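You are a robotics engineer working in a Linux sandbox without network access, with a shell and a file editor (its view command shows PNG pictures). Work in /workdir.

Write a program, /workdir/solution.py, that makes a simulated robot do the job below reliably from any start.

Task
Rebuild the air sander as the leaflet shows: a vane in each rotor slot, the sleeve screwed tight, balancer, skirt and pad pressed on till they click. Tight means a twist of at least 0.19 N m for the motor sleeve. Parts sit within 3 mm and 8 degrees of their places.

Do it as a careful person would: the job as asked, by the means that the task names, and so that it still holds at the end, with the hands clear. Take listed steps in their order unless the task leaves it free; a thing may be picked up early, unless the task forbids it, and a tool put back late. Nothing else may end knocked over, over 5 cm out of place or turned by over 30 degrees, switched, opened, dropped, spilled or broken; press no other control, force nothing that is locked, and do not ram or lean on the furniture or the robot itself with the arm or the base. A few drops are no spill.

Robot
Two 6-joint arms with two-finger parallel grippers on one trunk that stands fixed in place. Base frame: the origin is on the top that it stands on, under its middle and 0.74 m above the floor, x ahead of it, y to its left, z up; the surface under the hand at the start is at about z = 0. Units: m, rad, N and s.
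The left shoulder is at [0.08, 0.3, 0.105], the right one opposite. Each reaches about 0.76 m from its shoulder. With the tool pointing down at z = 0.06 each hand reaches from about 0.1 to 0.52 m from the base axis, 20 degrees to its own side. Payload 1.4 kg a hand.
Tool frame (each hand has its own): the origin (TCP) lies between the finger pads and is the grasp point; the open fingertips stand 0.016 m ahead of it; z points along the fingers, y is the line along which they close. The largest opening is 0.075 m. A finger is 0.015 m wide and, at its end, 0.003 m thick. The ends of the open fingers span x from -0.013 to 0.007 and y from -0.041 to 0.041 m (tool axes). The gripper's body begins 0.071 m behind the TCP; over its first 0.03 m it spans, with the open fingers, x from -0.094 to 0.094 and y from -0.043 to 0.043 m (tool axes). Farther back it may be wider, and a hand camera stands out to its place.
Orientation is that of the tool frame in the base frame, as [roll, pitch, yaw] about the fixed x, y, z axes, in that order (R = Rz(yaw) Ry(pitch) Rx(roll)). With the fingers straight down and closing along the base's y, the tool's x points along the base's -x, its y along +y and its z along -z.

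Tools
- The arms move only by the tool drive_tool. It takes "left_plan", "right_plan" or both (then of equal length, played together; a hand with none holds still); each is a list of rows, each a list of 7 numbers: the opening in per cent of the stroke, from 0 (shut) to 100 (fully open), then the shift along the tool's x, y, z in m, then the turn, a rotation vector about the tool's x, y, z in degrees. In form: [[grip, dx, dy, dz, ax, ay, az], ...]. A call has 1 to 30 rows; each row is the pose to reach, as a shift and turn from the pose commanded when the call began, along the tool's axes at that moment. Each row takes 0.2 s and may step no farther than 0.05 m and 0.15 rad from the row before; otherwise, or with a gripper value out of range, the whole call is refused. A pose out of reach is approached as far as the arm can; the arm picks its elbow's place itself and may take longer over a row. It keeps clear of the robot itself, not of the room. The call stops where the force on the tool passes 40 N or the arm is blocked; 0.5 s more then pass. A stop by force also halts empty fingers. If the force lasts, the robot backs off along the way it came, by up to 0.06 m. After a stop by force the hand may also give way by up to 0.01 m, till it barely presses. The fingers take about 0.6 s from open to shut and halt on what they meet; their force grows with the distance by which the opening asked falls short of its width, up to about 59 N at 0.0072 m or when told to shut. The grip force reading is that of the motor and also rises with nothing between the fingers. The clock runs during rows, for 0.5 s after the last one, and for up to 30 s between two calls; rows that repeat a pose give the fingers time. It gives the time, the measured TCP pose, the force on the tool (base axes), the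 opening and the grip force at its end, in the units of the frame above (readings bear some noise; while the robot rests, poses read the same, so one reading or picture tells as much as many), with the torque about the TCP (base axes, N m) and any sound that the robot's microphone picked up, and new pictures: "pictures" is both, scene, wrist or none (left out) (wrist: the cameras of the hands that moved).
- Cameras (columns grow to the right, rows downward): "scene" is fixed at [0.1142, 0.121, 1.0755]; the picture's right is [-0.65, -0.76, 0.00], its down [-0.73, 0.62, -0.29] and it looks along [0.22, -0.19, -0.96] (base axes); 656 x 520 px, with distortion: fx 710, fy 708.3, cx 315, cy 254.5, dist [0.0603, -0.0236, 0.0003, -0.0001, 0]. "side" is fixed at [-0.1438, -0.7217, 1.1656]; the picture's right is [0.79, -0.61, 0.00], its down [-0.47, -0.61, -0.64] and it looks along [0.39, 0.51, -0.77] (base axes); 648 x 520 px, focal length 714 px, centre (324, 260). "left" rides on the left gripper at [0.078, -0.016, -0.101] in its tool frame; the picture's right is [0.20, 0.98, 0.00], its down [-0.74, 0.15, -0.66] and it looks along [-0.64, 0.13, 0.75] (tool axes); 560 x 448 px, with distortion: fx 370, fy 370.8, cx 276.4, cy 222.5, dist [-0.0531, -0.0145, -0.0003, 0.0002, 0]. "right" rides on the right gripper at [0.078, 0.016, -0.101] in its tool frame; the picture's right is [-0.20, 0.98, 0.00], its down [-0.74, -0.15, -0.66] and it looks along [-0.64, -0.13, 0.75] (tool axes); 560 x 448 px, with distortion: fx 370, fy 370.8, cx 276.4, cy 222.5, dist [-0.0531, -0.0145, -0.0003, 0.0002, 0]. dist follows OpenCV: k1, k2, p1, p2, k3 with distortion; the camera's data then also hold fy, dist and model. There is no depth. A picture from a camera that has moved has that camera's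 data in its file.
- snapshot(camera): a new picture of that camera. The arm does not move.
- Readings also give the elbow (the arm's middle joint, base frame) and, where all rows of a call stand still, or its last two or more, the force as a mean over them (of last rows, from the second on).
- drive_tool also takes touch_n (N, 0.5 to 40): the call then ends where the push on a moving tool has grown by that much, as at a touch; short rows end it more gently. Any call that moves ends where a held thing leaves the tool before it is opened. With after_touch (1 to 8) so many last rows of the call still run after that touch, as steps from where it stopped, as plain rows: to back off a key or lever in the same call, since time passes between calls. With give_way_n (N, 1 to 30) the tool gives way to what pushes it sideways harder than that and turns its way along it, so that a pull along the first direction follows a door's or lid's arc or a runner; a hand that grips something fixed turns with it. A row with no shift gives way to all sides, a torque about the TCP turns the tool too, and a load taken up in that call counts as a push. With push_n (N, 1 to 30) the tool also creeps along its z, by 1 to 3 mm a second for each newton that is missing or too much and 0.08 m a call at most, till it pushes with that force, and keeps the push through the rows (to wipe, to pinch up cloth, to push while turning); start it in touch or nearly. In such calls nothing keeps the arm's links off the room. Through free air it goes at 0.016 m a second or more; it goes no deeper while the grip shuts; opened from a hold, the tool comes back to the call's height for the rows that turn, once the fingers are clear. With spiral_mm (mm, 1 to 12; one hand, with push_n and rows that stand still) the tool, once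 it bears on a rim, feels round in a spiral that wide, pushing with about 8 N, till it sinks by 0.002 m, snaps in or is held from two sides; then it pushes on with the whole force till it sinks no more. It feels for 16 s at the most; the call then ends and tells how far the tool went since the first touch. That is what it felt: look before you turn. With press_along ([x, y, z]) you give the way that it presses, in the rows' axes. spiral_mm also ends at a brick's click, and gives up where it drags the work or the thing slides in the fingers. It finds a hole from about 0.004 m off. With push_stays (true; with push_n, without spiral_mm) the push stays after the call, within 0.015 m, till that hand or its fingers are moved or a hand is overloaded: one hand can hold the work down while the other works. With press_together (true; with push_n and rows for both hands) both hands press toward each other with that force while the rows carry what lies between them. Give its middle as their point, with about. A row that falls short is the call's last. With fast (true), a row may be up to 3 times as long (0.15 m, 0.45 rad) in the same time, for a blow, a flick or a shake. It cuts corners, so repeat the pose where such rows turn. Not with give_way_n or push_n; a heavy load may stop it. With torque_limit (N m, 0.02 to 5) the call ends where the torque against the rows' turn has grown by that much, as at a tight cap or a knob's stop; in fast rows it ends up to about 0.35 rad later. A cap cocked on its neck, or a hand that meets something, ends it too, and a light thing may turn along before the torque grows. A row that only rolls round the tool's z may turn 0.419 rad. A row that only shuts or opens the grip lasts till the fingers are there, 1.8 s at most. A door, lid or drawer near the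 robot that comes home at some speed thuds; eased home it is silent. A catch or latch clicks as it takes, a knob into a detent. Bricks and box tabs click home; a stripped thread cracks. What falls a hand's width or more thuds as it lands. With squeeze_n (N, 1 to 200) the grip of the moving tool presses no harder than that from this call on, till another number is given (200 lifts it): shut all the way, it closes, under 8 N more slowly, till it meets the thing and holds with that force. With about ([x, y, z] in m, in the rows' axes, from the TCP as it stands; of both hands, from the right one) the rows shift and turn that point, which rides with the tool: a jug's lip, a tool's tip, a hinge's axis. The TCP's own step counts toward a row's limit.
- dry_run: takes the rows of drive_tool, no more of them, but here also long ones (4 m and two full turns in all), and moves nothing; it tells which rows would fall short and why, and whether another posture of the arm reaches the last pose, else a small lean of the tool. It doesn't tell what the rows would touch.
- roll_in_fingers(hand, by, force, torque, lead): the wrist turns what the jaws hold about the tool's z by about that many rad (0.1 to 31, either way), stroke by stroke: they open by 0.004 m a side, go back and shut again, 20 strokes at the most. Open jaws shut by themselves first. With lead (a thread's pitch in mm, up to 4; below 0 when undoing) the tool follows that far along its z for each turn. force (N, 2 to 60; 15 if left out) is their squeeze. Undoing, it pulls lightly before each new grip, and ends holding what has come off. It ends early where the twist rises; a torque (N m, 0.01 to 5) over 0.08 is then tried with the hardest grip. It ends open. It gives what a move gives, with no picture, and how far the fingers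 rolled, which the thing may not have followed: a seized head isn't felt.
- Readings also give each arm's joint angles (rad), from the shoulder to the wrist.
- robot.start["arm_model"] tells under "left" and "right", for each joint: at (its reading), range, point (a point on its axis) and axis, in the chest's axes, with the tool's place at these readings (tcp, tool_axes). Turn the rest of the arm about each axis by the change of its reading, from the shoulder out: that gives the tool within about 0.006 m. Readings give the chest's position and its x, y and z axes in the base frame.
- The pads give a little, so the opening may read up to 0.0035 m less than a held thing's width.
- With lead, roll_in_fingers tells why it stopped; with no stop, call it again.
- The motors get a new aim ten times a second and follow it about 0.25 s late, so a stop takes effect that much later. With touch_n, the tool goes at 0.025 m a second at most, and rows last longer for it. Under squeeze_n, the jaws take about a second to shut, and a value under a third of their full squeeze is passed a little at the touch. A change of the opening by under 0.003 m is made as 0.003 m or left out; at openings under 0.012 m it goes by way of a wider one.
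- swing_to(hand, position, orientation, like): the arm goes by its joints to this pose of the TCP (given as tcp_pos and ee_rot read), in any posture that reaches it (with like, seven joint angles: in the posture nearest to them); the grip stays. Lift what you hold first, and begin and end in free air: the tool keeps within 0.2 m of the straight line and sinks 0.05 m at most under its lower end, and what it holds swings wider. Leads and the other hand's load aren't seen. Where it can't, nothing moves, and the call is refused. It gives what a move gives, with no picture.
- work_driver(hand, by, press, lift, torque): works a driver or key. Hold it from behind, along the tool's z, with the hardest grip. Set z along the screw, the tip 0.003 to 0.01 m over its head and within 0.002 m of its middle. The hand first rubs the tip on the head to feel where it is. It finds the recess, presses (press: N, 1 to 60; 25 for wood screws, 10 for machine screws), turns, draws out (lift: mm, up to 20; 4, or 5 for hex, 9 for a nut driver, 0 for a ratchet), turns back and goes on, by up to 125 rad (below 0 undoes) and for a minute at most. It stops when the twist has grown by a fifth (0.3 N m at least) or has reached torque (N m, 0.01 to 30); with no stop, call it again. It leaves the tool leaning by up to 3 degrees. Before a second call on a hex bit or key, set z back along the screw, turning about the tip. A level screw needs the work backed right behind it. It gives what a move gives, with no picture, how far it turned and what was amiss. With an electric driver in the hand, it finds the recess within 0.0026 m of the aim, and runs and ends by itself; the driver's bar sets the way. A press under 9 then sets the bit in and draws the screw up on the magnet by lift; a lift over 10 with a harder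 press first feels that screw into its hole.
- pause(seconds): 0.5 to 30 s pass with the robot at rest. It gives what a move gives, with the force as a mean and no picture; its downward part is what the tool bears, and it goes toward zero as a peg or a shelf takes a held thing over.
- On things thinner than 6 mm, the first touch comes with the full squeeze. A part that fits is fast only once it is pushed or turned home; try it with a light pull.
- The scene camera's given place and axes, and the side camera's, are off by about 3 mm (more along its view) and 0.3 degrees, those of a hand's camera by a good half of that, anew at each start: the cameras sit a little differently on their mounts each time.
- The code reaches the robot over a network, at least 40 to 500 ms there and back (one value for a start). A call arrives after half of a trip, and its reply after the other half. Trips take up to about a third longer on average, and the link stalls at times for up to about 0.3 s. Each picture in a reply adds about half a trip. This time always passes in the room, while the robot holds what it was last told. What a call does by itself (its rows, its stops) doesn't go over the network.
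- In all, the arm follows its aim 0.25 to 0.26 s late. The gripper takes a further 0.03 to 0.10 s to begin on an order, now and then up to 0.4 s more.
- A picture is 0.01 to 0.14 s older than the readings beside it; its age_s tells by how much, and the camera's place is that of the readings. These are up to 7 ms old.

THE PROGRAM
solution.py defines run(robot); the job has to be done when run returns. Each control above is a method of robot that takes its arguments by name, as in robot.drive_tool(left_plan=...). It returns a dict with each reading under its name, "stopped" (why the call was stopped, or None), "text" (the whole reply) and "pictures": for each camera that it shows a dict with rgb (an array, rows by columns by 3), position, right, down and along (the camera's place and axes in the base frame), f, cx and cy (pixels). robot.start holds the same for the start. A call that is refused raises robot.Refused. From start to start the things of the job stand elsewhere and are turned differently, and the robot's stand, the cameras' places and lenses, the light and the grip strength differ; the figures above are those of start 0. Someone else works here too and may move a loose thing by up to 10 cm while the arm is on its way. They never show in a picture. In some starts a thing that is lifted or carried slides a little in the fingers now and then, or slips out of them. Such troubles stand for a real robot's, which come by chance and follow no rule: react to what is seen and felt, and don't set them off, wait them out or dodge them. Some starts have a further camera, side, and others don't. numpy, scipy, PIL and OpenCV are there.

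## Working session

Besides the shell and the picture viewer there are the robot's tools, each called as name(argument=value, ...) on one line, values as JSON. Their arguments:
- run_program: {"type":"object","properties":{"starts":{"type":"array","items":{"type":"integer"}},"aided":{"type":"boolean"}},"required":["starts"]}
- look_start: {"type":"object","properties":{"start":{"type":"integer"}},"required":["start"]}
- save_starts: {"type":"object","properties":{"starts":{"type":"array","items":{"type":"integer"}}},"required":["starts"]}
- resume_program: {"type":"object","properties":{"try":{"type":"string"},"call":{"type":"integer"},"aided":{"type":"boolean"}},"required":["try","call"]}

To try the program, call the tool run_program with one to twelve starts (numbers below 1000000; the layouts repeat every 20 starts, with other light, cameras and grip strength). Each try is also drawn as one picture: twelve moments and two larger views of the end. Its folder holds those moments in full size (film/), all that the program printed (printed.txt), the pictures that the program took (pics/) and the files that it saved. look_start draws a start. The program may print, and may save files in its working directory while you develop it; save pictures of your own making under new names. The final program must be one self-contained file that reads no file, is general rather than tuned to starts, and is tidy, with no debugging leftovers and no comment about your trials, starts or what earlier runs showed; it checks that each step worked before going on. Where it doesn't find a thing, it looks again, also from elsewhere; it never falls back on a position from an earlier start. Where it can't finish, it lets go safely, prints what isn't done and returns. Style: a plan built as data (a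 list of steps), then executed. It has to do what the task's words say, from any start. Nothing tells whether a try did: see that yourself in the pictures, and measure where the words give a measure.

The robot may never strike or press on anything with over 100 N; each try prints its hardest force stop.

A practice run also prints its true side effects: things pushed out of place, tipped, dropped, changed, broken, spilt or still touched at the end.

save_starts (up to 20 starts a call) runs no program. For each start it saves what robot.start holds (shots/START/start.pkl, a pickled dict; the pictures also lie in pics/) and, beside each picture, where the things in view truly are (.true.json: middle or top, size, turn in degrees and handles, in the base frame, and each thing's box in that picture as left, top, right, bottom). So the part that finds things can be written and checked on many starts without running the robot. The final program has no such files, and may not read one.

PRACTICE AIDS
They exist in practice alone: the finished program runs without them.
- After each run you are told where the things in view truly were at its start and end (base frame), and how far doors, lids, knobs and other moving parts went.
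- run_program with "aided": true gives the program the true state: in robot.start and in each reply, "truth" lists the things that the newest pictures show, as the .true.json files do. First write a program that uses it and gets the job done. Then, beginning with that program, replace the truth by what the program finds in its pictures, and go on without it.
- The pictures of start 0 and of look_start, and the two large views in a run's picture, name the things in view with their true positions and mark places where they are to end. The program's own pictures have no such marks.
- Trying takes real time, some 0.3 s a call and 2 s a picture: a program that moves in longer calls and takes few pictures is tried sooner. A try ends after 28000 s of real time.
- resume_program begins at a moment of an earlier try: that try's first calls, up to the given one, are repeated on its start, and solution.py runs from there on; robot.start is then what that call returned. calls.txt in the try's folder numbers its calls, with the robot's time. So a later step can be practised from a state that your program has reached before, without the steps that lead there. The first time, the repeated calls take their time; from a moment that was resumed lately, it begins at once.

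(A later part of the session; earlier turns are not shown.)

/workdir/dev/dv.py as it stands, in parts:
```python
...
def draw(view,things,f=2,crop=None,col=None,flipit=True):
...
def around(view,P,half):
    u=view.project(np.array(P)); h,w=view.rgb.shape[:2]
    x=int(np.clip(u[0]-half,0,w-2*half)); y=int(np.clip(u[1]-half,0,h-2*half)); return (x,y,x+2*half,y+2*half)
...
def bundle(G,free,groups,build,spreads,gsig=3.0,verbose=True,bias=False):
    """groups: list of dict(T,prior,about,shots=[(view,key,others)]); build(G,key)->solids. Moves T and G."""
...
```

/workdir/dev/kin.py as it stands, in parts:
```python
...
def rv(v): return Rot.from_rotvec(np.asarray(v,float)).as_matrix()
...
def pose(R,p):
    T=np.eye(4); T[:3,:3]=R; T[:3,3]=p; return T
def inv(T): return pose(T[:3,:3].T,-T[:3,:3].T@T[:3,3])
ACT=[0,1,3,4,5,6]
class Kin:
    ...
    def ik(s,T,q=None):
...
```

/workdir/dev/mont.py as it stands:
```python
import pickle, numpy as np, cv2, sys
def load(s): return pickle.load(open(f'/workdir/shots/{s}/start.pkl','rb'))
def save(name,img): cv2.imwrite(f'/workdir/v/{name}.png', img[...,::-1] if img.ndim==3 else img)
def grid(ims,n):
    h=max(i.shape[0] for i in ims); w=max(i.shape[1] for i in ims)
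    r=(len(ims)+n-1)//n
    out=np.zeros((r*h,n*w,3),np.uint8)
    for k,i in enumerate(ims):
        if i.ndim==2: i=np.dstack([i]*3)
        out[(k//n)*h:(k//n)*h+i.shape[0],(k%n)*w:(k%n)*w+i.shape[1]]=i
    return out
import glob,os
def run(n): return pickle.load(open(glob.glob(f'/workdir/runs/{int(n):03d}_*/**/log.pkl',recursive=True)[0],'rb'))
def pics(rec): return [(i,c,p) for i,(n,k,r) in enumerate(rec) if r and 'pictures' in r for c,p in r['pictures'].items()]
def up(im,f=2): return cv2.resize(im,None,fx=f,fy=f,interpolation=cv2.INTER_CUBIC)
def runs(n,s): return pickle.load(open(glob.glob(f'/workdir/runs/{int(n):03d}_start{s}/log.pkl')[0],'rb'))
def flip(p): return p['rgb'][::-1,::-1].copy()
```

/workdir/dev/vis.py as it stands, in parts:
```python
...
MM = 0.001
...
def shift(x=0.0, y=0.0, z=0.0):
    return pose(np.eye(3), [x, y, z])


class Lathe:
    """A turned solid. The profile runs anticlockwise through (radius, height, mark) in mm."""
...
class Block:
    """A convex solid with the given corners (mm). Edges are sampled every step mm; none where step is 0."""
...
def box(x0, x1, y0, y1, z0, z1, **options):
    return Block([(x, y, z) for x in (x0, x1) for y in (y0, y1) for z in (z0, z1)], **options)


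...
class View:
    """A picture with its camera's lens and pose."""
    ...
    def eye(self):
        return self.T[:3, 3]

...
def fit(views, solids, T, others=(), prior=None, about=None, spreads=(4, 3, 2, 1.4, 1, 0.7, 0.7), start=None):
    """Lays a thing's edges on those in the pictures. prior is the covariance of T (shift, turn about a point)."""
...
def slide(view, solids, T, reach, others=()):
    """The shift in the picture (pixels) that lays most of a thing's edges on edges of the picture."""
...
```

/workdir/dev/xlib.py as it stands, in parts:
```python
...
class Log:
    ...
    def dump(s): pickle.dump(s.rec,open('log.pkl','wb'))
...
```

View /workdir/v/a.png

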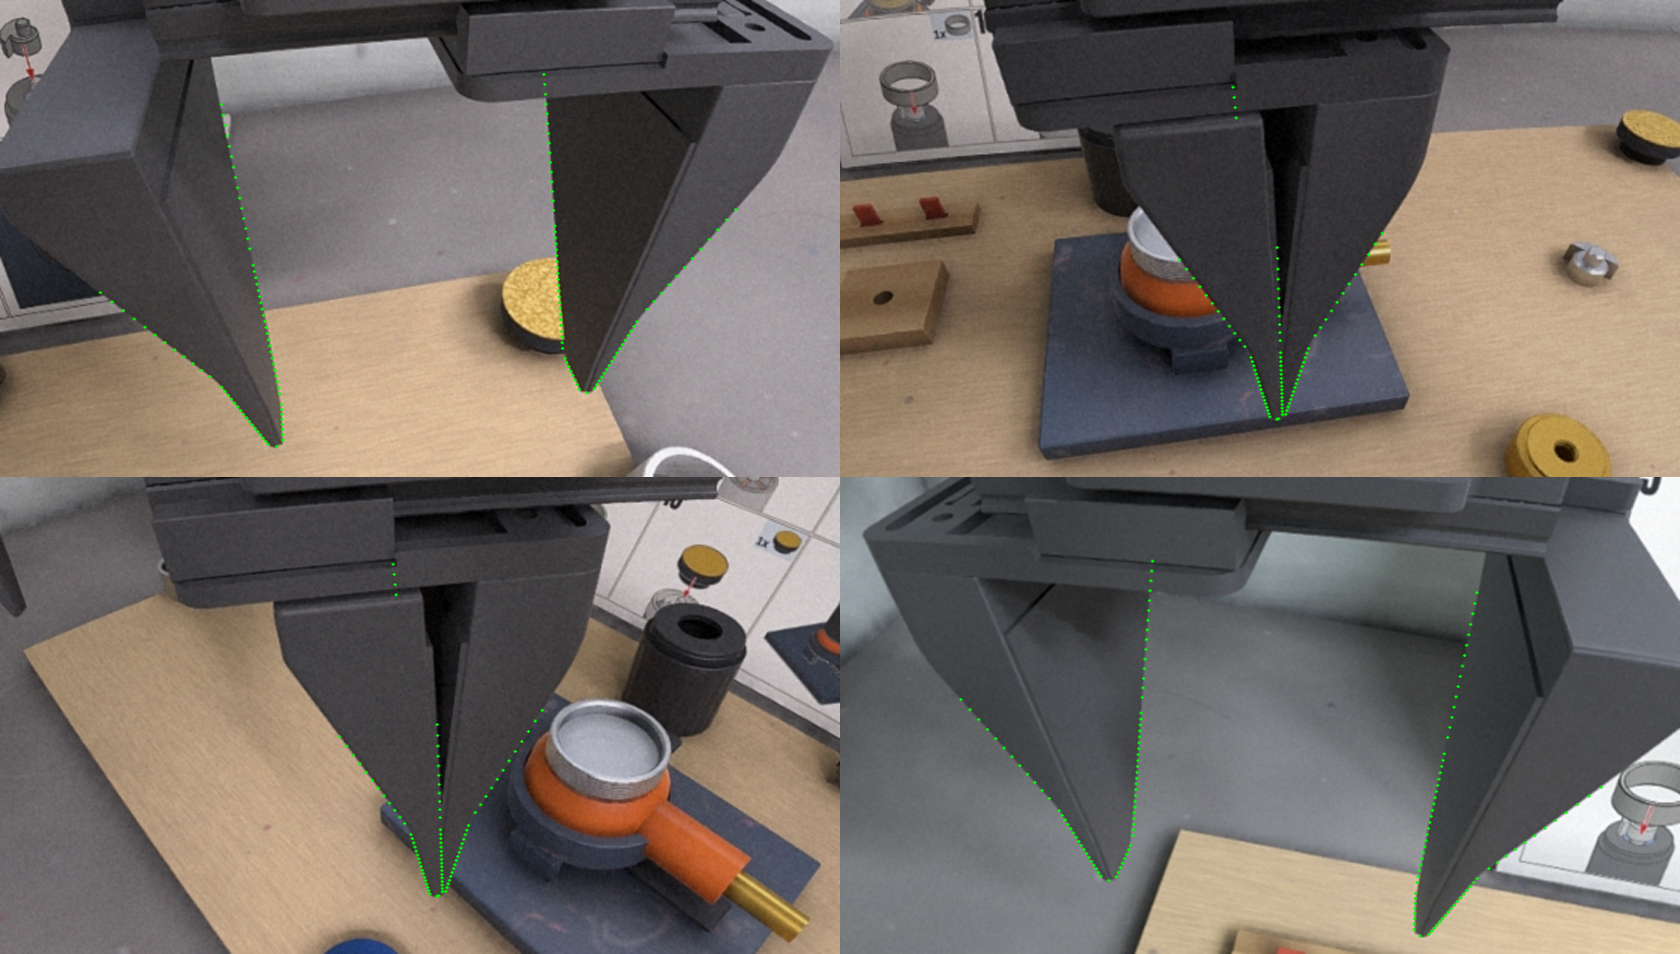

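```bash
cd /workdir/dev; cat > geo.py <<'E'
import functools
MOUNT = {"left": pose(rv(np.radians([-34.35, -27.92, 74.68])), [0.0775, -0.0157, -0.1012]),
         "right": pose(rv(np.radians([-29.48, -36.2, 96.83])), [0.0775, 0.0157, -0.1013])}


@functools.lru_cache(64)
def fingers(gap, margin=0.0):
    """The two fingers and their slides in the tool frame, for an opening in mm."""
    def section(side, z, back, inner, outer):
        return [(x, side * (gap / 2 + y), z) for x, y in ((8.4, inner), (8.4, outer), (back, inner), (back, inner + 1))]

    def long(a, b):
        return abs(a[2] - b[2]) > 5 * MM

    solids = [box(-60, 22, -75, 75, -110, -68, step=0), box(-60, 12, -75, 75, -110, -62, step=0)]
    for side in (1, -1):
        tip, knee = section(side, 11.2, -4.4, -1.2, 1.65), section(side, -14.9, -26.9, -0.05, 6.25)
        waist, root = section(side, -43.4, -51.6, 1.2, 18.1), section(side, -70, -75, 2.4, 29)
        solids += [Block(tip + knee, 1.5, margin=margin, use=lambda a, b: long(a, b) or min(a[2], b[2]) > 0),
                   Block(knee + waist, 2.5, margin=margin, use=long), Block(waist + root, 0, margin=margin)]
    return solids
E
cat >> dv.py <<'E'
exec(open('/workdir/dev/geo.py').read())
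def fitmount(d,h):
    v=View(d['pictures'][h]); v.T=MOUNT[h].copy()
    T,q,n,C=fit([v],fingers(round(d[h+'_finger_gap']*1000,1)),np.eye(4),prior=np.diag([.0017]*3+[.003]*3)**2,about=v.eye.copy(),spreads=(8,6,4,3,2,1.4,1,.7))
    return inv(T)@MOUNT[h]
def views(rec):
    Mo={h:fitmount(rec[0][2],h) for h in MOUNT}; out=[]; last=None
    for i,(n,k,r) in enumerate(rec):
        if r and 'time' in r: last=r
        for h,p in (r or {}).get('pictures',{}).items():
            if h in Mo:
                v=View(p); v.own=[(fingers(round(last[h+'_finger_gap']*1000,1),.7),inv(Mo[h]))]; v.hand=h; v.reply=last; v.mount=Mo[h]; v.call=i; v.tag=k.get('_tag'); out.append(v)
    return out
def origin(rec):
    for n,k,r in rec:
        for t in (r or {}).get('truth',[]):
            if t['name']=='sander work board': return shift(t['centre'][0]-.005,t['centre'][1]+.005,0)
E
cat > a7.py <<'E'
from dv import *
def station(g,key=None):
    ALONG=pose(rv([np.pi/2,0,0]),[0,0,g['hz']*MM])
    return [box(-g['px'],g['px2'],-g['py0'],g['py1'],12,g['pz'],step=4),
      Lathe([(0,g['cz0'],'-'),(g['cr'],g['cz0'],'o'),(g['cr'],g['cz1']-.7),(g['cr']-.7,g['cz1']),(21.5,g['cz1'],'-'),(20.5,79,'-'),(20.5,74,'-'),(0,74,'-')]),
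      Lathe([(0,30,'-'),(31,45,'-'),(31.5,56,'-'),(29,64,'-'),(22,68,'-'),(0,68,'-')]),
      Lathe([(0,36,'-'),(38,36,'-'),(38,50,'-'),(0,50,'-')]),
      Lathe([(0,20,'-'),(g['hr'],20,'-'),(g['hr'],38),(g['hr'],g['hl']),(0,g['hl'],'-')],ALONG),
      Lathe([(0,g['hl'],'-'),(g['ir'],g['hl']),(g['ir'],g['il']),(0,g['il'],'-')],ALONG),
      box(-g['bx0'],g['bx1'],-g['by0'],g['by1'],0,g['bz'],step=12,use=lambda a,b:a[2]>0 and b[2]>0),
      Lathe([(0,20,'-'),(g['kr'],20,'-'),(g['kr'],g['kz']),(0,g['kz'],'-')],shift(g['kx']*MM,g['ky']*MM)),
      box(g['kx']-g['kw'],g['kx']+g['kw'],g['ky']-g['kw'],g['ky']+g['kw'],12,g['kz']-.2,creases=True),
      box(g['rx0'],g['rx1'],g['ry0'],g['ry1'],12,g['rz'],creases=True,step=6),
      ]
G=dict(px=65,px2=65,py0=90,py1=70,pz=22,cz0=69,cz1=80,cr=24,hz=56,hr=12,hl=68,ir=6,il=94,bx0=155,bx1=165,by0=365,by1=355,bz=12,kx=35,ky=155,kw=25,kz=24,kr=4.5,rx0=92.5,rx1=117.5,ry0=121,ry1=317,rz=20)
if __name__=='__main__':
    groups=[]; st=station(G)
    for s in (0,3,9,12):
        rec=runs(5,s); S=origin(rec)
        for v in views(rec)[2:]:
            v.start=s; v.S=S
            d=slide(v,st,S,45); v.T=v.T@pose(rv([d[1]/v.f[0],-d[0]/v.f[0],0]),[0,0,0])
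            groups.append(dict(T=S.copy(),prior=np.diag([.015]*3+[.06]*3)**2,about=v.eye.copy(),shots=[(v,None,[])]))
    bundle(G,[],groups,station,[8,8,6,4],verbose=False)
    free=[k for k in G if k not in('px','py0','py1','bz','px2')]
    G=bundle(G,free,groups,station,[4,3,3,2,2,1.5,1,1,.7,.7],bias=True)
    print(np.round([g['q'] for g in groups],2))
    out=[]
    for g in groups:
        v=g['shots'][0][0]; v.T=v.S@inv(g['T'])@v.T
        out.append(dict(s=v.start,h=v.hand,T=v.T,read=v.read,mount=v.mount,reply=v.reply,q=g['q'],C=g['C'],n=g['n'],tag=v.tag))
    pickle.dump((G,out),open('cal.pkl','wb'))
    save('a',grid([draw(groups[i]['shots'][0][0],[(station(G),groups[i]['shots'][0][0].S)],1.6) for i in (32,34,50,70)],2))
E
time python3 a7.py
```

```text
4 0.273 bias 0.85
3 0.364 bias 0.74
3 0.4 bias 0.71
2 0.435 bias 0.65
2 0.46 bias 0.69
1.5 0.479 bias 0.62
1 0.501 bias 0.54
1 0.519 bias 0.54
0.7 0.53 bias 0.45
0.7 0.539 bias 0.40
pz=24.09(±0.07), cz0=66.91(±0.07), cz1=78.53(±0.07), cr=23.77(±0.02), hz=50.43(±0.06), hr=11.76(±0.02), hl=66.33(±0.03), ir=5.87(±0.02), il=94.49(±0.05), bx0=155.39(±0.08), bx1=165.17(±0.11), by0=366.16(±0.39), by1=355.68(±0.30), kx=34.91(±0.06), ky=155.77(±0.08), kw=25.22(±0.03), kz=23.14(±0.06), kr=4.40(±0.05), rx0=93.14(±0.09), rx1=117.52(±0.12), ry0=121.43(±0.09), ry1=318.97(±0.46), rz=18.12(±0.06)
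[0.59 0.43 0.5  0.57 0.36 0.57 0.39 0.22 0.56 0.56 0.63 0.39 0.34 0.16 0.43 0.39 0.68 0.66 0.66 0.65 0.69 0.59 0.67 0.61 0.33 0.33 0.68 0.66 0.67 0.65 0.64 0.65 0.64
 0.53 0.5  0.56 0.65 0.43 0.53 0.61 0.44 0.58 0.7  0.66 0.47 0.62 0.38 0.62 0.57 0.58 0.67 0.56 0.65 0.7  0.68 0.57 0.6  0.34 0.61 0.65 0.59 0.7  0.65 0.65 0.56 0.6
 0.52 0.41 0.71 0.6  0.7  0.56 0.61 0.6  0.61 0.57 0.53 0.67 0.39 0.6  0.29 0.63 0.25 0.7  0.39 0.12 0.14 0.24 0.27 0.26 0.67 0.7  0.26 0.66 0.66 0.51 0.64 0.71 0.64
 0.53 0.51 0.67 0.37 0.53 0.51 0.64 0.64 0.44 0.59 0.64 0.5  0.67 0.55 0.47 0.49 0.56 0.48 0.47 0.46 0.49 0.47 0.52 0.56 0.74 0.5  0.53 0.49 0.5 ]
real	0m52.620s
user	0m54.426s
sys	0m0.740s
```

View /workdir/v/a.png

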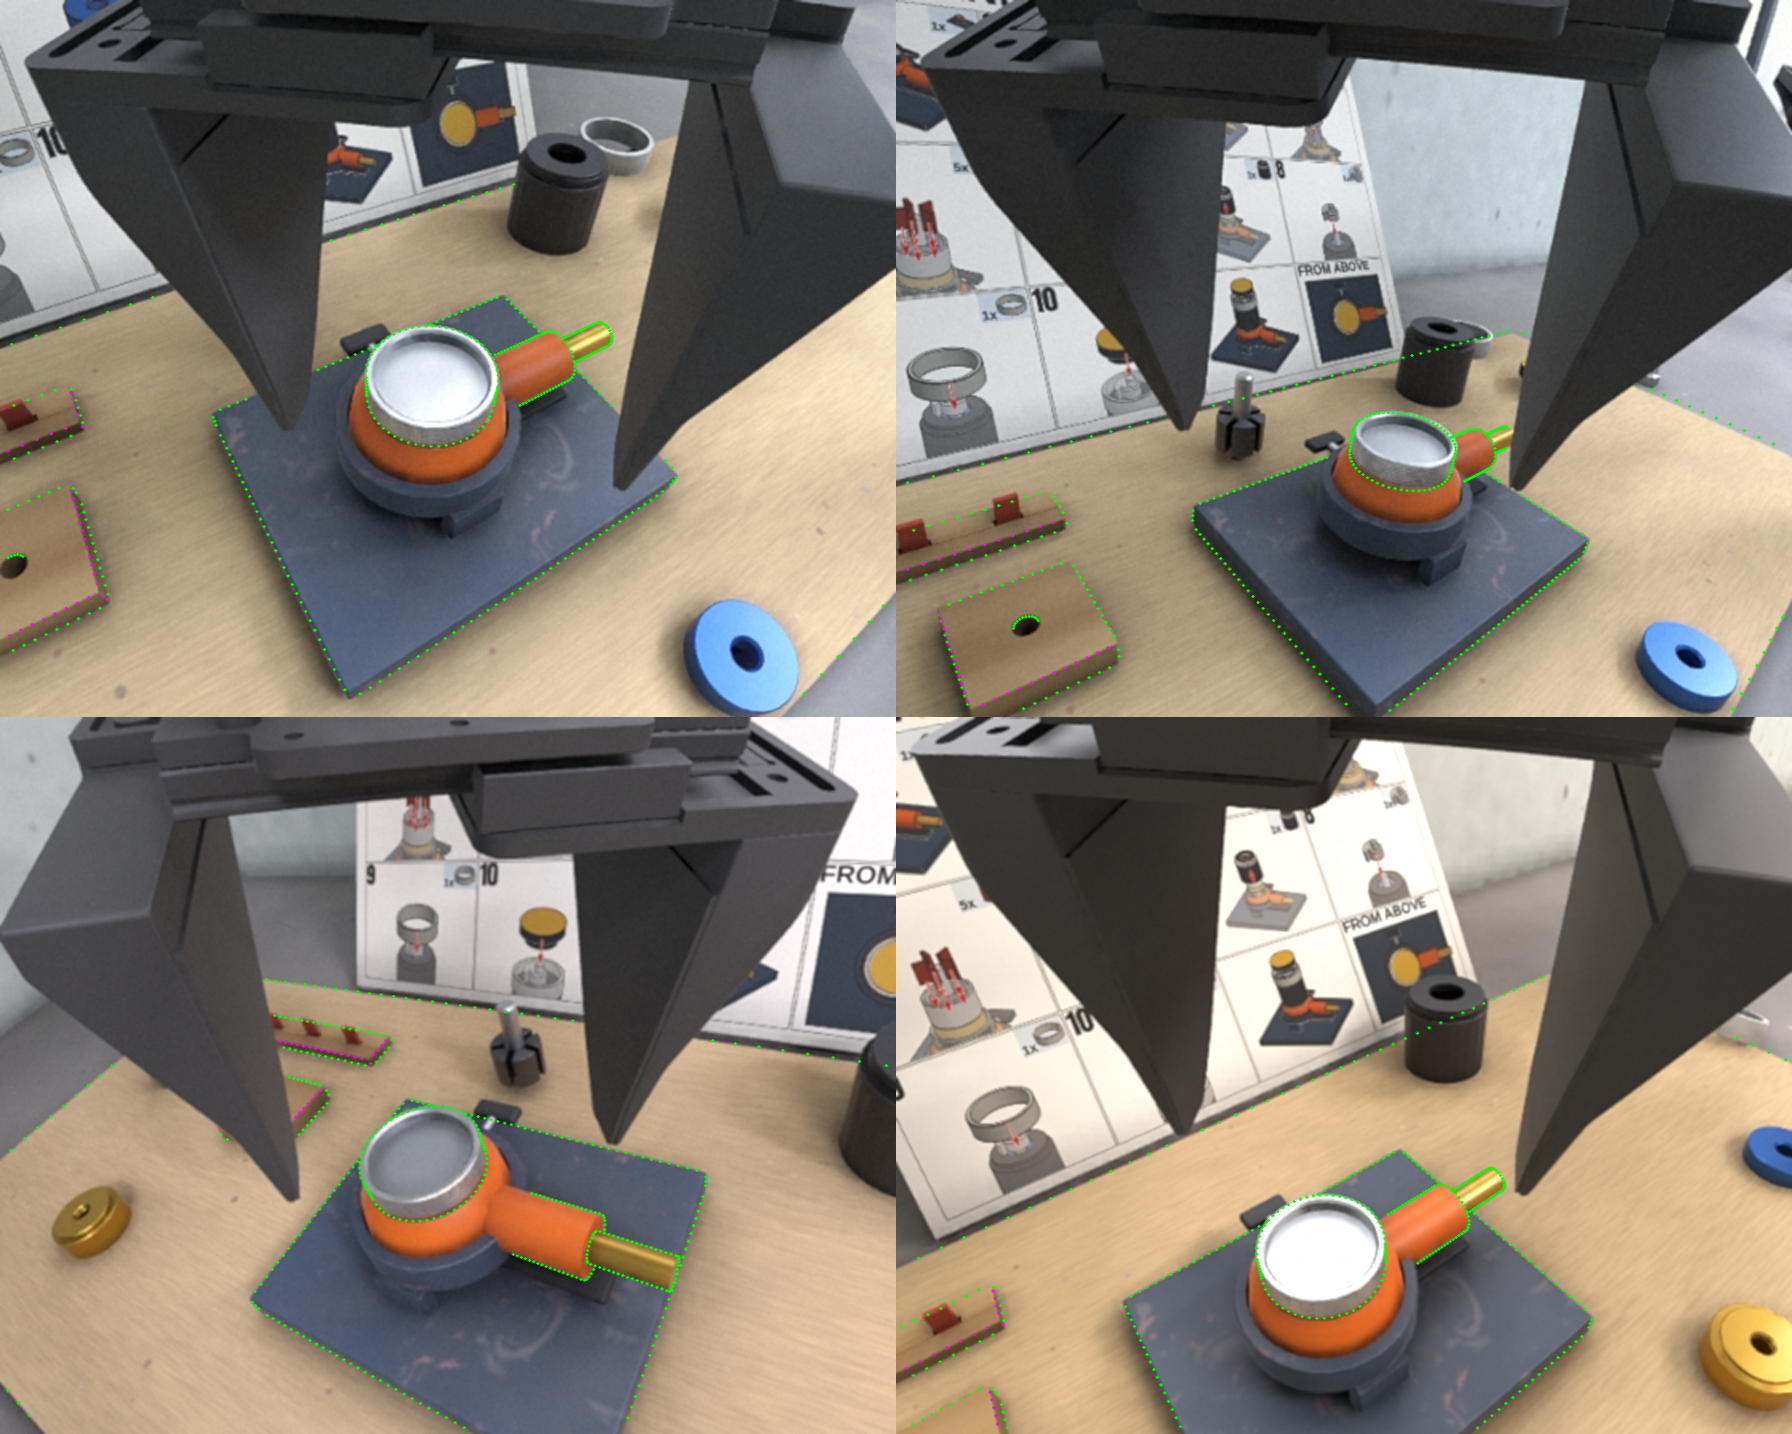

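```bash
cd /workdir/dev; cat > a7.py <<'E'
from dv import *
def station(g,key=None):
    ALONG=pose(rv([np.pi/2,0,0]),[0,0,g['hz']*MM])
    return [box(-g['px'],g['px2'],-g['py0'],g['py1'],g['pz0'],g['pz'],step=4),
      Lathe([(0,g['cz0'],'-'),(g['cr'],g['cz0'],'o'),(g['cr'],g['cz1']-.7),(g['cr']-.7,g['cz1']),(21.5,g['cz1'],'-'),(20.5,79,'-'),(20.5,74,'-'),(0,74,'-')]),
      Lathe([(0,30,'-'),(g['d0'],45,'-'),(g['d1'],52),(g['d2'],57),(g['d3'],62),(g['d4'],65.5,'-'),(22,66,'-'),(0,66,'-')]),
      Lathe([(33,g['wz0'],'-'),(38,g['wz0'],'-'),(38,g['wz1'],'-'),(33,g['wz1'],'-')]),
      Lathe([(0,20,'-'),(g['hr'],20,'-'),(g['hr'],40),(g['hr'],g['hl']),(0,g['hl'],'-')],ALONG),
      Lathe([(0,g['hl'],'-'),(g['ir'],g['hl']),(g['ir'],g['il']),(0,g['il'],'-')],ALONG),
      box(-g['bx0'],g['bx1'],-g['by0'],g['by1'],0,g['bz'],step=12,use=lambda a,b:a[2]>0 and b[2]>0),
      Lathe([(g['kr'],14,'-'),(9,14,'-'),(9,g['kz'],'-'),(g['kr'],g['kz'],'c')],shift(g['kx']*MM,g['ky']*MM)),
      box(g['kx']-g['kw'],g['kx']+g['kw'],g['ky']-g['kw'],g['ky']+g['kw'],12,g['kz']-.1,creases=True),
      box(g['rx0'],g['rx1'],g['ry0'],g['ry1'],12,g['rz'],creases=True,step=6),
      ]
G=dict(px=65,px2=65,py0=90,py1=70,pz=24,pz0=12,cz0=68,cz1=80,cr=23.8,hz=51,hr=12,hl=66,ir=6,il=94,bx0=155,bx1=165,by0=365,by1=355,bz=12,kx=35,ky=155,kw=25,kz=23,kr=4.5,rx0=93,rx1=117,ry0=121,ry1=317,rz=18,d0=31,d1=31.5,d2=30.5,d3=28,d4=25,wz0=36,wz1=48)
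if __name__=='__main__':
    groups=[]; st=station(G)
    for s in (0,3,9,12):
        rec=runs(5,s); S=origin(rec)
        for v in views(rec)[2:]:
            v.start=s; v.S=S
            d=slide(v,st,S,45); v.T=v.T@pose(rv([d[1]/v.f[0],-d[0]/v.f[0],0]),[0,0,0])
            groups.append(dict(T=S.copy(),prior=np.diag([.015]*3+[.06]*3)**2,about=v.eye.copy(),shots=[(v,None,[])]))
    bundle(G,[],groups,station,[10,10,8,8,6,6,4,3,2],verbose=False)
    free=[k for k in G if k not in('bx0','bx1','by0','by1','bz','wz0','wz1')]
    allg=groups; groups=[g for g in groups if g['q']>.4]
    G=bundle(G,free,groups,station,[2,2,1.5,1,1,1,.7,.7,.7],bias=True)
    bundle(G,[],allg,station,[3,2,1.4,1,.7],verbose=False)
    print(np.round([g['q'] for g in allg],2))
    out=[]
    for g in allg:
        v=g['shots'][0][0]; v.T=v.S@inv(g['T'])@v.T
        out.append(dict(s=v.start,h=v.hand,T=v.T,read=v.read,mount=v.mount,reply=v.reply,q=g['q'],C=g['C'],n=g['n'],tag=v.tag))
    pickle.dump((G,out),open('cal.pkl','wb'))
    vs=[allg[i]['shots'][0][0] for i in (32,34,50,2)]
    save('a',grid([draw(v,[(station(G),v.S)],4,around(v,v.S[:3,3]+[0,-.01,.05],100)) for v in vs],2))
E
time python3 a7.py
```

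```text
2 0.538 bias 1.25
2 0.577 bias 1.06
1.5 0.598 bias 0.90
1 0.61 bias 0.68
1 0.619 bias 0.59
1 0.626 bias 0.50
0.7 0.633 bias 0.28
0.7 0.642 bias 0.18
0.7 0.647 bias 0.10
px=64.89(±0.04), px2=64.91(±0.05), py0=89.75(±0.05), py1=70.04(±0.05), pz=25.17(±0.07), pz0=14.37(±0.11), cz0=67.89(±0.08), cz1=80.11(±0.07), cr=23.54(±0.02), hz=51.90(±0.07), hr=11.63(±0.02), hl=65.95(±0.04), ir=5.85(±0.02), il=93.91(±0.06), kx=35.17(±0.06), ky=155.49(±0.07), kw=25.08(±0.03), kz=23.61(±0.06), kr=4.58(±0.03), rx0=93.43(±0.06), rx1=117.55(±0.10), ry0=121.47(±0.08), ry1=318.22(±0.43), rz=18.40(±0.07), d0=31.00(±3.00), d1=30.49(±0.05), d2=29.84(±0.04), d3=29.11(±0.03), d4=25.53(±1.64)

[0.63 0.55 0.63 0.6  0.32 0.6  0.36 0.61 0.61 0.62 0.65 0.56 0.65 0.42 0.61 0.64 0.74 0.7  0.69 0.69 0.71 0.62 0.68 0.65 0.75 0.62 0.7  0.71 0.73 0.69 0.69 0.69 0.69
 0.57 0.63 0.59 0.67 0.44 0.51 0.65 0.61 0.63 0.72 0.69 0.55 0.63 0.42 0.65 0.7  0.64 0.7  0.67 0.68 0.73 0.7  0.63 0.66 0.58 0.7  0.68 0.64 0.72 0.67 0.68 0.69 0.66
 0.68 0.37 0.74 0.66 0.71 0.58 0.62 0.37 0.65 0.63 0.68 0.7  0.36 0.66 0.31 0.64 0.48 0.76 0.75 0.17 0.32 0.55 0.28 0.23 0.71 0.74 0.27 0.71 0.71 0.72 0.7  0.73 0.68
 0.6  0.65 0.71 0.4  0.61 0.6  0.67 0.67 0.58 0.65 0.7  0.46 0.68 0.49 0.48 0.49 0.59 0.6  0.53 0.48 0.61 0.61 0.57 0.58 0.76 0.6  0.57 0.54 0.47]
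real	0m57.181s
user	0m58.994s
sys	0m0.664s
```

View /workdir/v/a.png

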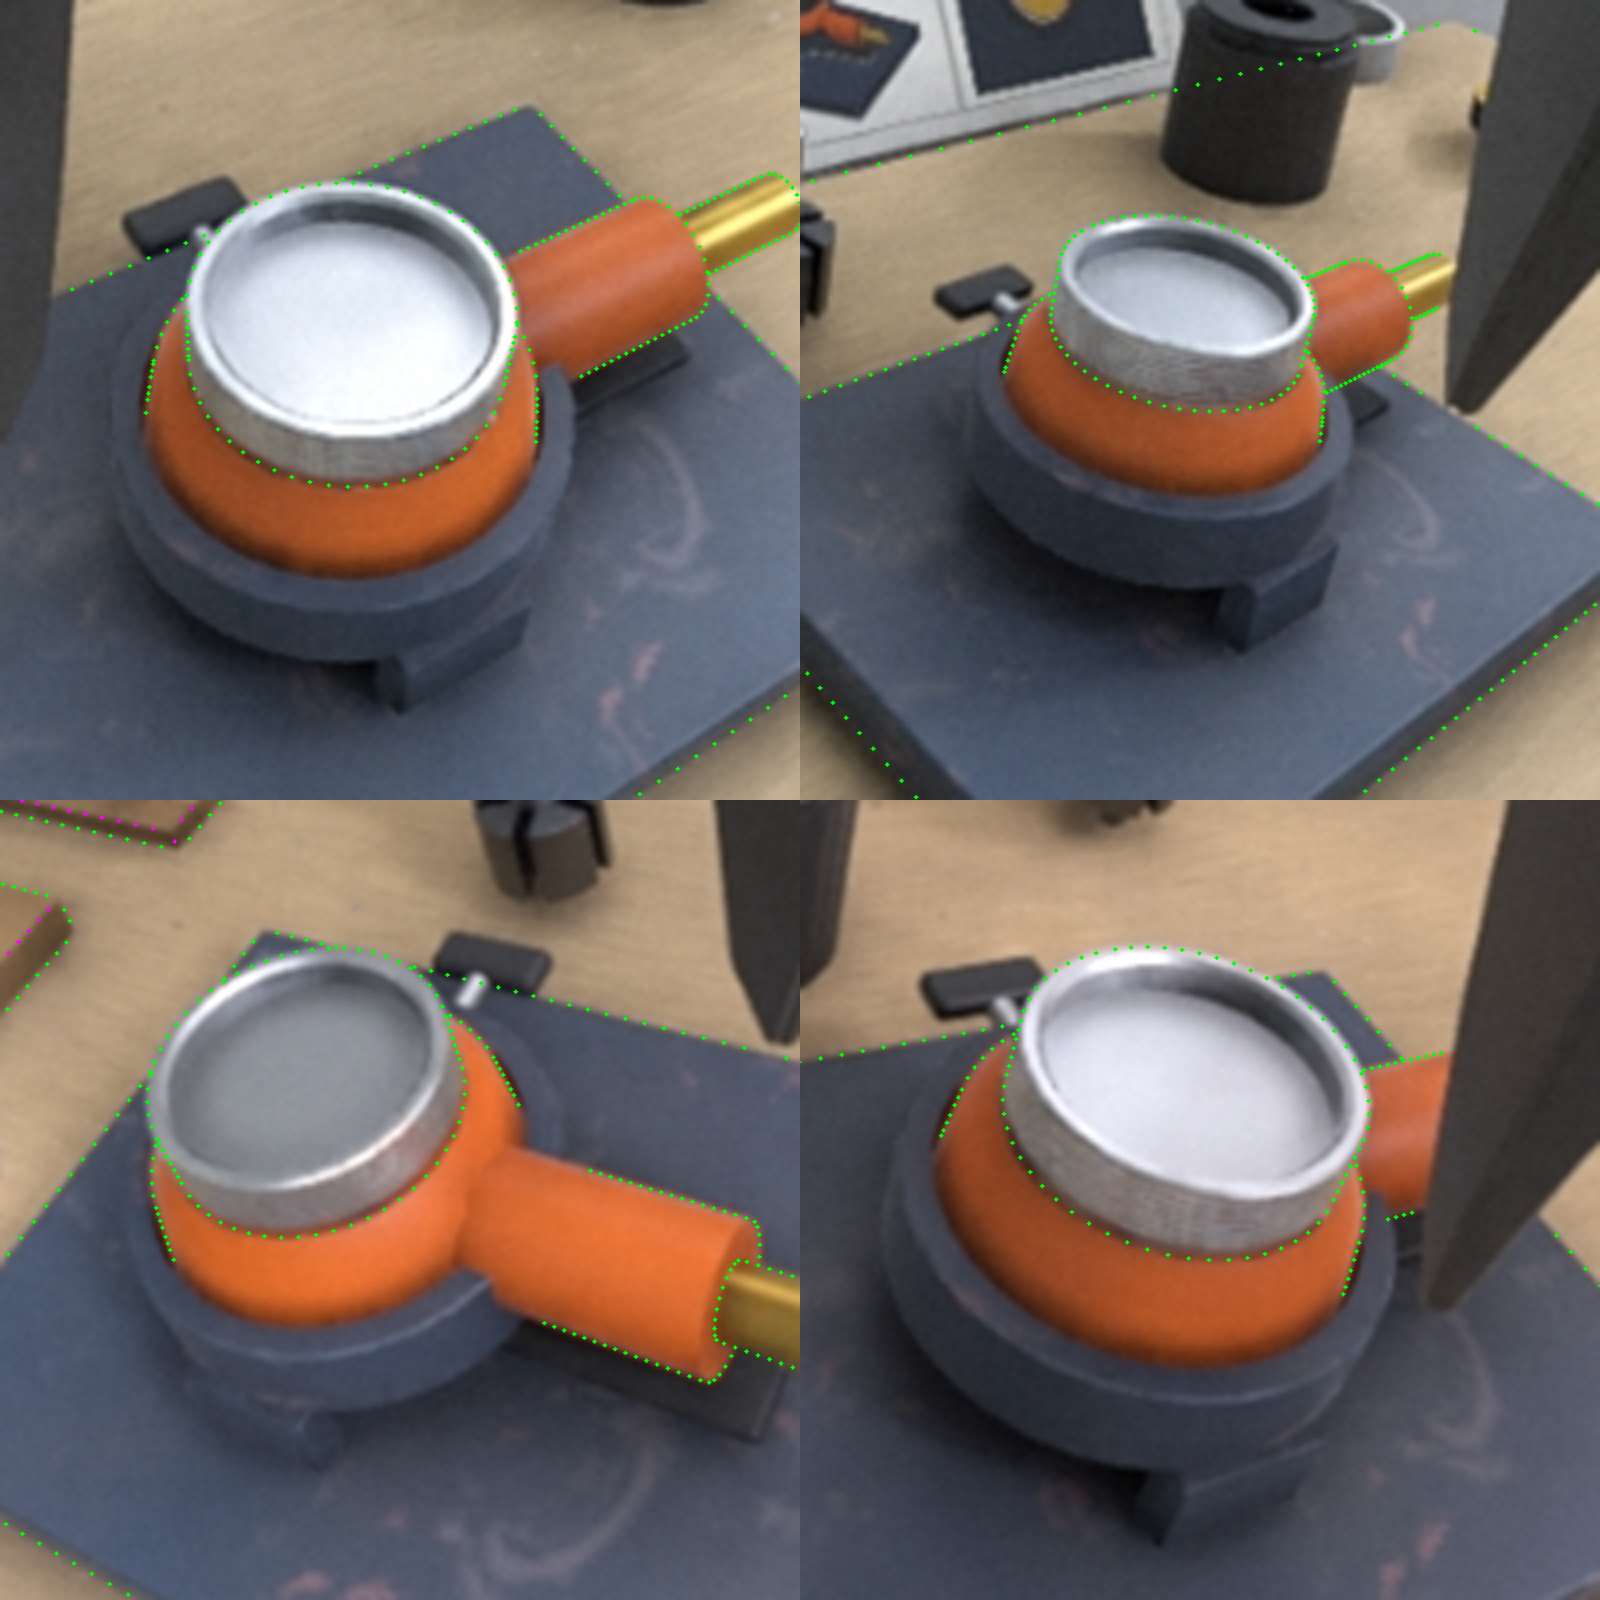

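```bash
cd /workdir/dev; cat > a8.py <<'E'
from dv import *
np.set_printoptions(precision=1,suppress=True,linewidth=200)
G,out=pickle.load(open('cal.pkl','rb'))
for s in (0,3,9,12):
    d=load(s)
    for h in ('left','right'):
        K=Kin(d,h); rows=[]
        for o in out:
            if o['s']==s and o['h']==h and o['q']>.55:
                q=np.array(o['reply'][h+'_joint angles'])[ACT]
                Tt=o['T']@inv(o['mount']); Tr=o['read']@inv(MOUNT[h]); q=K.ik(Tr,q)
                qt=K.ik(Tt,q); qc=K.ik(o['tag'][1],q)
                rows.append(np.r_[q*100,1000*(qt-q),1000*(qc-q),1000*(Tt[:3,3]-Tr[:3,3])])
        rows=np.array(rows); print(s,h,'mean',rows[:,6:12].mean(0),'sd',rows[:,6:12].std(0),'pos',rows[:,18:].mean(0),rows[:,18:].std(0))
        if s in(9,) or (s,h)==(0,'right'):
            for r in rows: print('   q',r[:6].round(),'err',r[6:12],'cmd-q',r[12:18].round(),'dp',r[18:])
E
python3 a8.py
```

```text
0 left mean [-38.4  17.2  -3.4  58.  -30.6  30.2] sd [ 3.8  7.8 15.3 11.1  5.1  3. ] pos [-2.  14.6 -6.6] [1.7 1.5 2.2]
0 right mean [-15.9  26.8  -8.8  40.1  -5.7 -27.8] sd [ 3.9  4.  11.5  8.2  3.8  4.6] pos [-1.  -8.5 -7.3] [0.8 1.5 2.4]
   q [ 80.  36. 139. 137. 157.  14.] err [-13.8  27.8 -10.2  35.2  -1.6 -23.5] cmd-q [-3. 10. -9. 10. 13. 14.] dp [-0.2 -7.7 -4.7]
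   q [ 68.  31. 150. 114. 134.   4.] err [-17.   33.6 -20.6  50.7  -2.3 -26.7] cmd-q [ -4. -26.  15. -12. -19. -16.] dp [-0.6 -9.1 -6.1]
   q [ 83.  20. 152. 109. 167. -12.] err [-14.9  26.7  -6.3  40.1  -8.7 -28.5] cmd-q [ -3. -17.  21. -18.  11. -13.] dp [-1.4 -8.9 -8.3]
   q [ 92.  -3. 171. 110. 169.  58.] err [-21.2  22.    6.6  30.2  -7.  -34.6] cmd-q [  0. -13.  25.   6.   6.  10.] dp [  0.1 -10.6  -9.6]
   q [ 58.  28. 141. 134. 131. -43.] err [-16.3  29.6 -22.9  48.5  -1.  -21.3] cmd-q [ -2.  12.  -6.   8. -19. -14.] dp [-0.8 -7.7 -3.1]
   q [ 58. -13. 196.  76. 141. -65.] err [-23.1  28.3  -7.   38.5 -16.9 -34. ] cmd-q [ -1. -10.  17. -13.   6. -14.] dp [-1.3 -8.  -9.6]
   q [ 70.  10. 161. 122. 161. -19.] err [-18.5  25.2  -8.6  38.   -6.8 -26.8] cmd-q [ -0.  12. -15.  16.   6.   7.] dp [-1.3 -8.4 -5.1]
   q [  46.    9.  163.  112.  124. -127.] err [-14.4  32.  -22.1  50.2  -7.9 -26.2] cmd-q [ -2.  -9.  18. -13. -15. -14.] dp [-2.3 -5.6 -6.3]
   q [ 94.  33. 123. 142. 183.  42.] err [-11.6  24.2  -1.7  35.5  -2.8 -24.9] cmd-q [-3.  8. -3.  5. 13. 13.] dp [-0.8 -8.7 -7. ]
   q [ 97.   7. 169. 100. 177.  90.] err [-22.6  21.5   9.6  28.7  -5.7 -38.1] cmd-q [  2. -19.  23. -19. -19.   9.] dp [  1.1 -12.4 -12. ]
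   q [ 71.  -7. 170. 109. 167. -27.] err [-12.6  22.9   0.5  32.9  -7.9 -28.2] cmd-q [ -6. -18.   5.  15. -16. -14.] dp [-2.3 -6.9 -8.5]
   q [ 87.   6. 161. 113. 168.  68.] err [-18.1  22.1   3.1  32.9  -6.3 -31.1] cmd-q [ 1.  4. -8.  9. 13. 11.] dp [ -0.7 -10.   -9.1]
   q [ 77.  36. 111. 132. 162.   1.] err [-11.1  26.  -10.3  42.5  -3.7 -24.5] cmd-q [ -4.  12.  -9.  15. -15. -14.] dp [-1.3 -7.9 -8.2]
   q [ 72.  46. 110. 124. 134. -53.] err [-10.9  33.3 -26.7  57.9  -4.2 -26.6] cmd-q [ -5.   7.  -3. -23. -15. -12.] dp [-1.7 -8.  -8.1]
   q [ 93.  20. 141. 127. 179.  12.] err [-12.1  23.1   2.5  33.2  -5.8 -29. ] cmd-q [ -4. -11.  19.   4.  16.  14.] dp [-1.1 -8.6 -8.3]
   q [ 59.  31. 134. 145. 151. -97.] err [-16.6  31.1 -26.2  46.4  -2.2 -20.5] cmd-q [ -0.  16. -16.  14. -11. -14.] dp [-0.4 -7.  -2.8]
3 left mean [-16.2   4.    2.3  13.3 -38.6 -43.1] sd [4.  5.3 5.7 6.6 4.  2.9] pos [-1.3  2.9 -1.9] [1.1 1.7 1.4]
3 right mean [ 13.6 -15.2  17.   -5.7  29.1  44.9] sd [3.4 1.7 2.8 3.3 2.3 2.8] pos [-3.1 -1.4 -0.1] [0.9 1.3 0.4]
9 left mean [ -8.8  10.1  -2.3  13.  -18.1 -34. ] sd [3.3 2.6 3.4 3.1 2.  3. ] pos [-1.1  2.2 -2.6] [0.4 1.3 1. ]
   q [ 64.  10. 168. 101. 153.   9.] err [ -9.6  10.3  -3.4  15.9 -17.8 -38.4] cmd-q [ -2.  12. -20. -18.  -8.  12.] dp [-1.1  3.3 -2.8]
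   q [  46.   19.  157.  118.  119. -101.] err [ -7.1  10.9  -7.8  15.1 -18.8 -31.2] cmd-q [ -3.  14. -17.  12. -18.  -9.] dp [-0.2  0.1 -1.3]
   q [ 68.   6. 169. 107. 176.   2.] err [-12.   10.9  -1.6  12.7 -21.3 -37.3] cmd-q [  4. -16.  13. -16.  15.  17.] dp [-0.7  3.1 -3.5]
   q [ 54.  30. 140. 121. 134. -24.] err [ -5.5   8.9  -8.5  20.  -13.1 -28.8] cmd-q [ -8.  15. -21.  16. -20.  14.] dp [-1.4  2.  -0.9]
   q [ 77. -13. 189. 107. 166.  67.] err [-12.9  10.    2.1  10.1 -18.2 -37.8] cmd-q [  5.  -4.  15. -17.  11.  12.] dp [-1.3  3.8 -3.6]
   q [ 72.  21. 135. 135. 166.  -8.] err [ -4.1   9.2  -1.5  12.8 -19.  -30.8] cmd-q [ -7.  16. -25.  20.  11. -15.] dp [-1.8  1.  -2.8]
   q [ 93.  21. 160. 134. 196. 105.] err [-15.3  11.8   2.7  10.  -17.6 -34.5] cmd-q [  5. -22.  15. -13.  16.  16.] dp [-0.9  5.1 -3.7]
   q [ 89. -22. 206.  96. 200.  50.] err [-10.4  17.1  -3.3  11.4 -20.8 -37. ] cmd-q [ -7.  -6.  15. -15.  19.  -9.] dp [-1.2  2.5 -4.2]
   q [ 67.  -7. 171. 138. 179. -20.] err [ -6.2   7.    2.1   7.3 -18.4 -30.9] cmd-q [ -6. -11.  15.  15. -15. -18.] dp [-1.4  0.8 -2.4]
   q [ 55.  25. 151. 124. 149. -35.] err [ -7.8  11.   -5.7  14.5 -17.7 -33.1] cmd-q [ -5.   5. -19. -14. -16. -12.] dp [-0.7  1.6 -2. ]
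   q [ 62.  -6. 172. 110. 152.   1.] err [-11.9   8.7  -0.7  12.4 -19.3 -36.6] cmd-q [  4.   7.  11. -14.   8.  13.] dp [-0.7  2.9 -2.7]
   q [ 60.  -0. 157. 115. 151. -63.] err [ -5.2   6.   -1.9  15.2 -18.2 -31.9] cmd-q [ -8.  12. -18.  16.  -5. -13.] dp [-1.7  0.9 -2.3]
   q [ 54.   2. 165. 122. 143.   5.] err [ -6.8   8.6  -2.5  11.8 -15.3 -34.1] cmd-q [ -4.  16. -18.  18. -21.  13.] dp [-1.   1.7 -1.7]
9 right mean [  23.1  -88.4  139.8 -127.   -13.5  107.8] sd [ 4.5 22.  44.9 28.   3.9  2.6] pos [-12.1  11.3   3.4] [1.8 2.6 1.5]
   q [101.  35. 141. 119. 175.  34.] err [ 25.8 -44.7  53.4 -72.3 -21.2 112.6] cmd-q [  6. -24.  19.  -2. -13.  17.] dp [-11.5  15.    2. ]
   q [ 96.  64.  77. 135. 159. -47.] err [  26.5  -89.9  146.2 -126.5  -11.4  107.5] cmd-q [  2.  21. -17. -16.  17. -16.] dp [-14.7  11.3   3.4]
   q [ 91.  57.  85. 144. 167. -17.] err [  29.7  -75.7  116.1 -108.5  -14.5  110.7] cmd-q [  1. -20.  12.  18.  18.  14.] dp [-13.8  14.4   2. ]
   q [ 77.  54.  98. 140. 128. -75.] err [  20.4  -90.2  134.5 -130.3  -13.3  108.3] cmd-q [  1.  14.  -6.  16. -17. -15.] dp [-10.7   9.5   3.6]
   q [ 79.  54.  95. 125. 129. -10.] err [  18.4  -89.   133.5 -127.5   -7.7  105.1] cmd-q [  2.  19. -11.  16. -20. -15.] dp [-9.9  9.8  6.8]
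   q [ 92.  58.  92. 130. 165. -17.] err [  28.   -75.7  116.4 -110.5  -13.3  109.6] cmd-q [ -1.  19. -23.  21.  14. -15.] dp [-14.   13.7   3. ]
   q [  76.   66.   89.  140.  122. -132.] err [  15.2 -100.3  159.3 -146.2  -16.9  106.3] cmd-q [  4.  18.  14.  12. -14. -14.] dp [-9.3  6.6  4.2]
   q [ 91.  74.  75. 138. 160. -12.] err [  23.1  -98.8  168.3 -140.6  -14.9  104.4] cmd-q [  1.  17.  -9. -20.  15.  14.] dp [-12.9  12.3   1.8]
   q [ 85.  77.  63. 141. 126. -42.] err [  20.9 -131.4  230.8 -180.8   -8.2  105.5] cmd-q [ -0.  12. -25.  -0. -21. -17.] dp [-12.4   9.1   3.9]
12 left mean [ 25.7 -21.6  29.8 -30.8  41.2  56.2] sd [ 3.8  6.6 10.7  9.5  3.2  2.2] pos [-4.2 -4.   1.2] [1.1 1.7 1.2]
12 right mean [ -3.2  30.8 -25.6  44.   21.  -25.5] sd [3.1 2.7 7.7 5.4 2.2 3.7] pos [ 0.1 -6.7 -3.5] [0.7 1.1 1.2]
```

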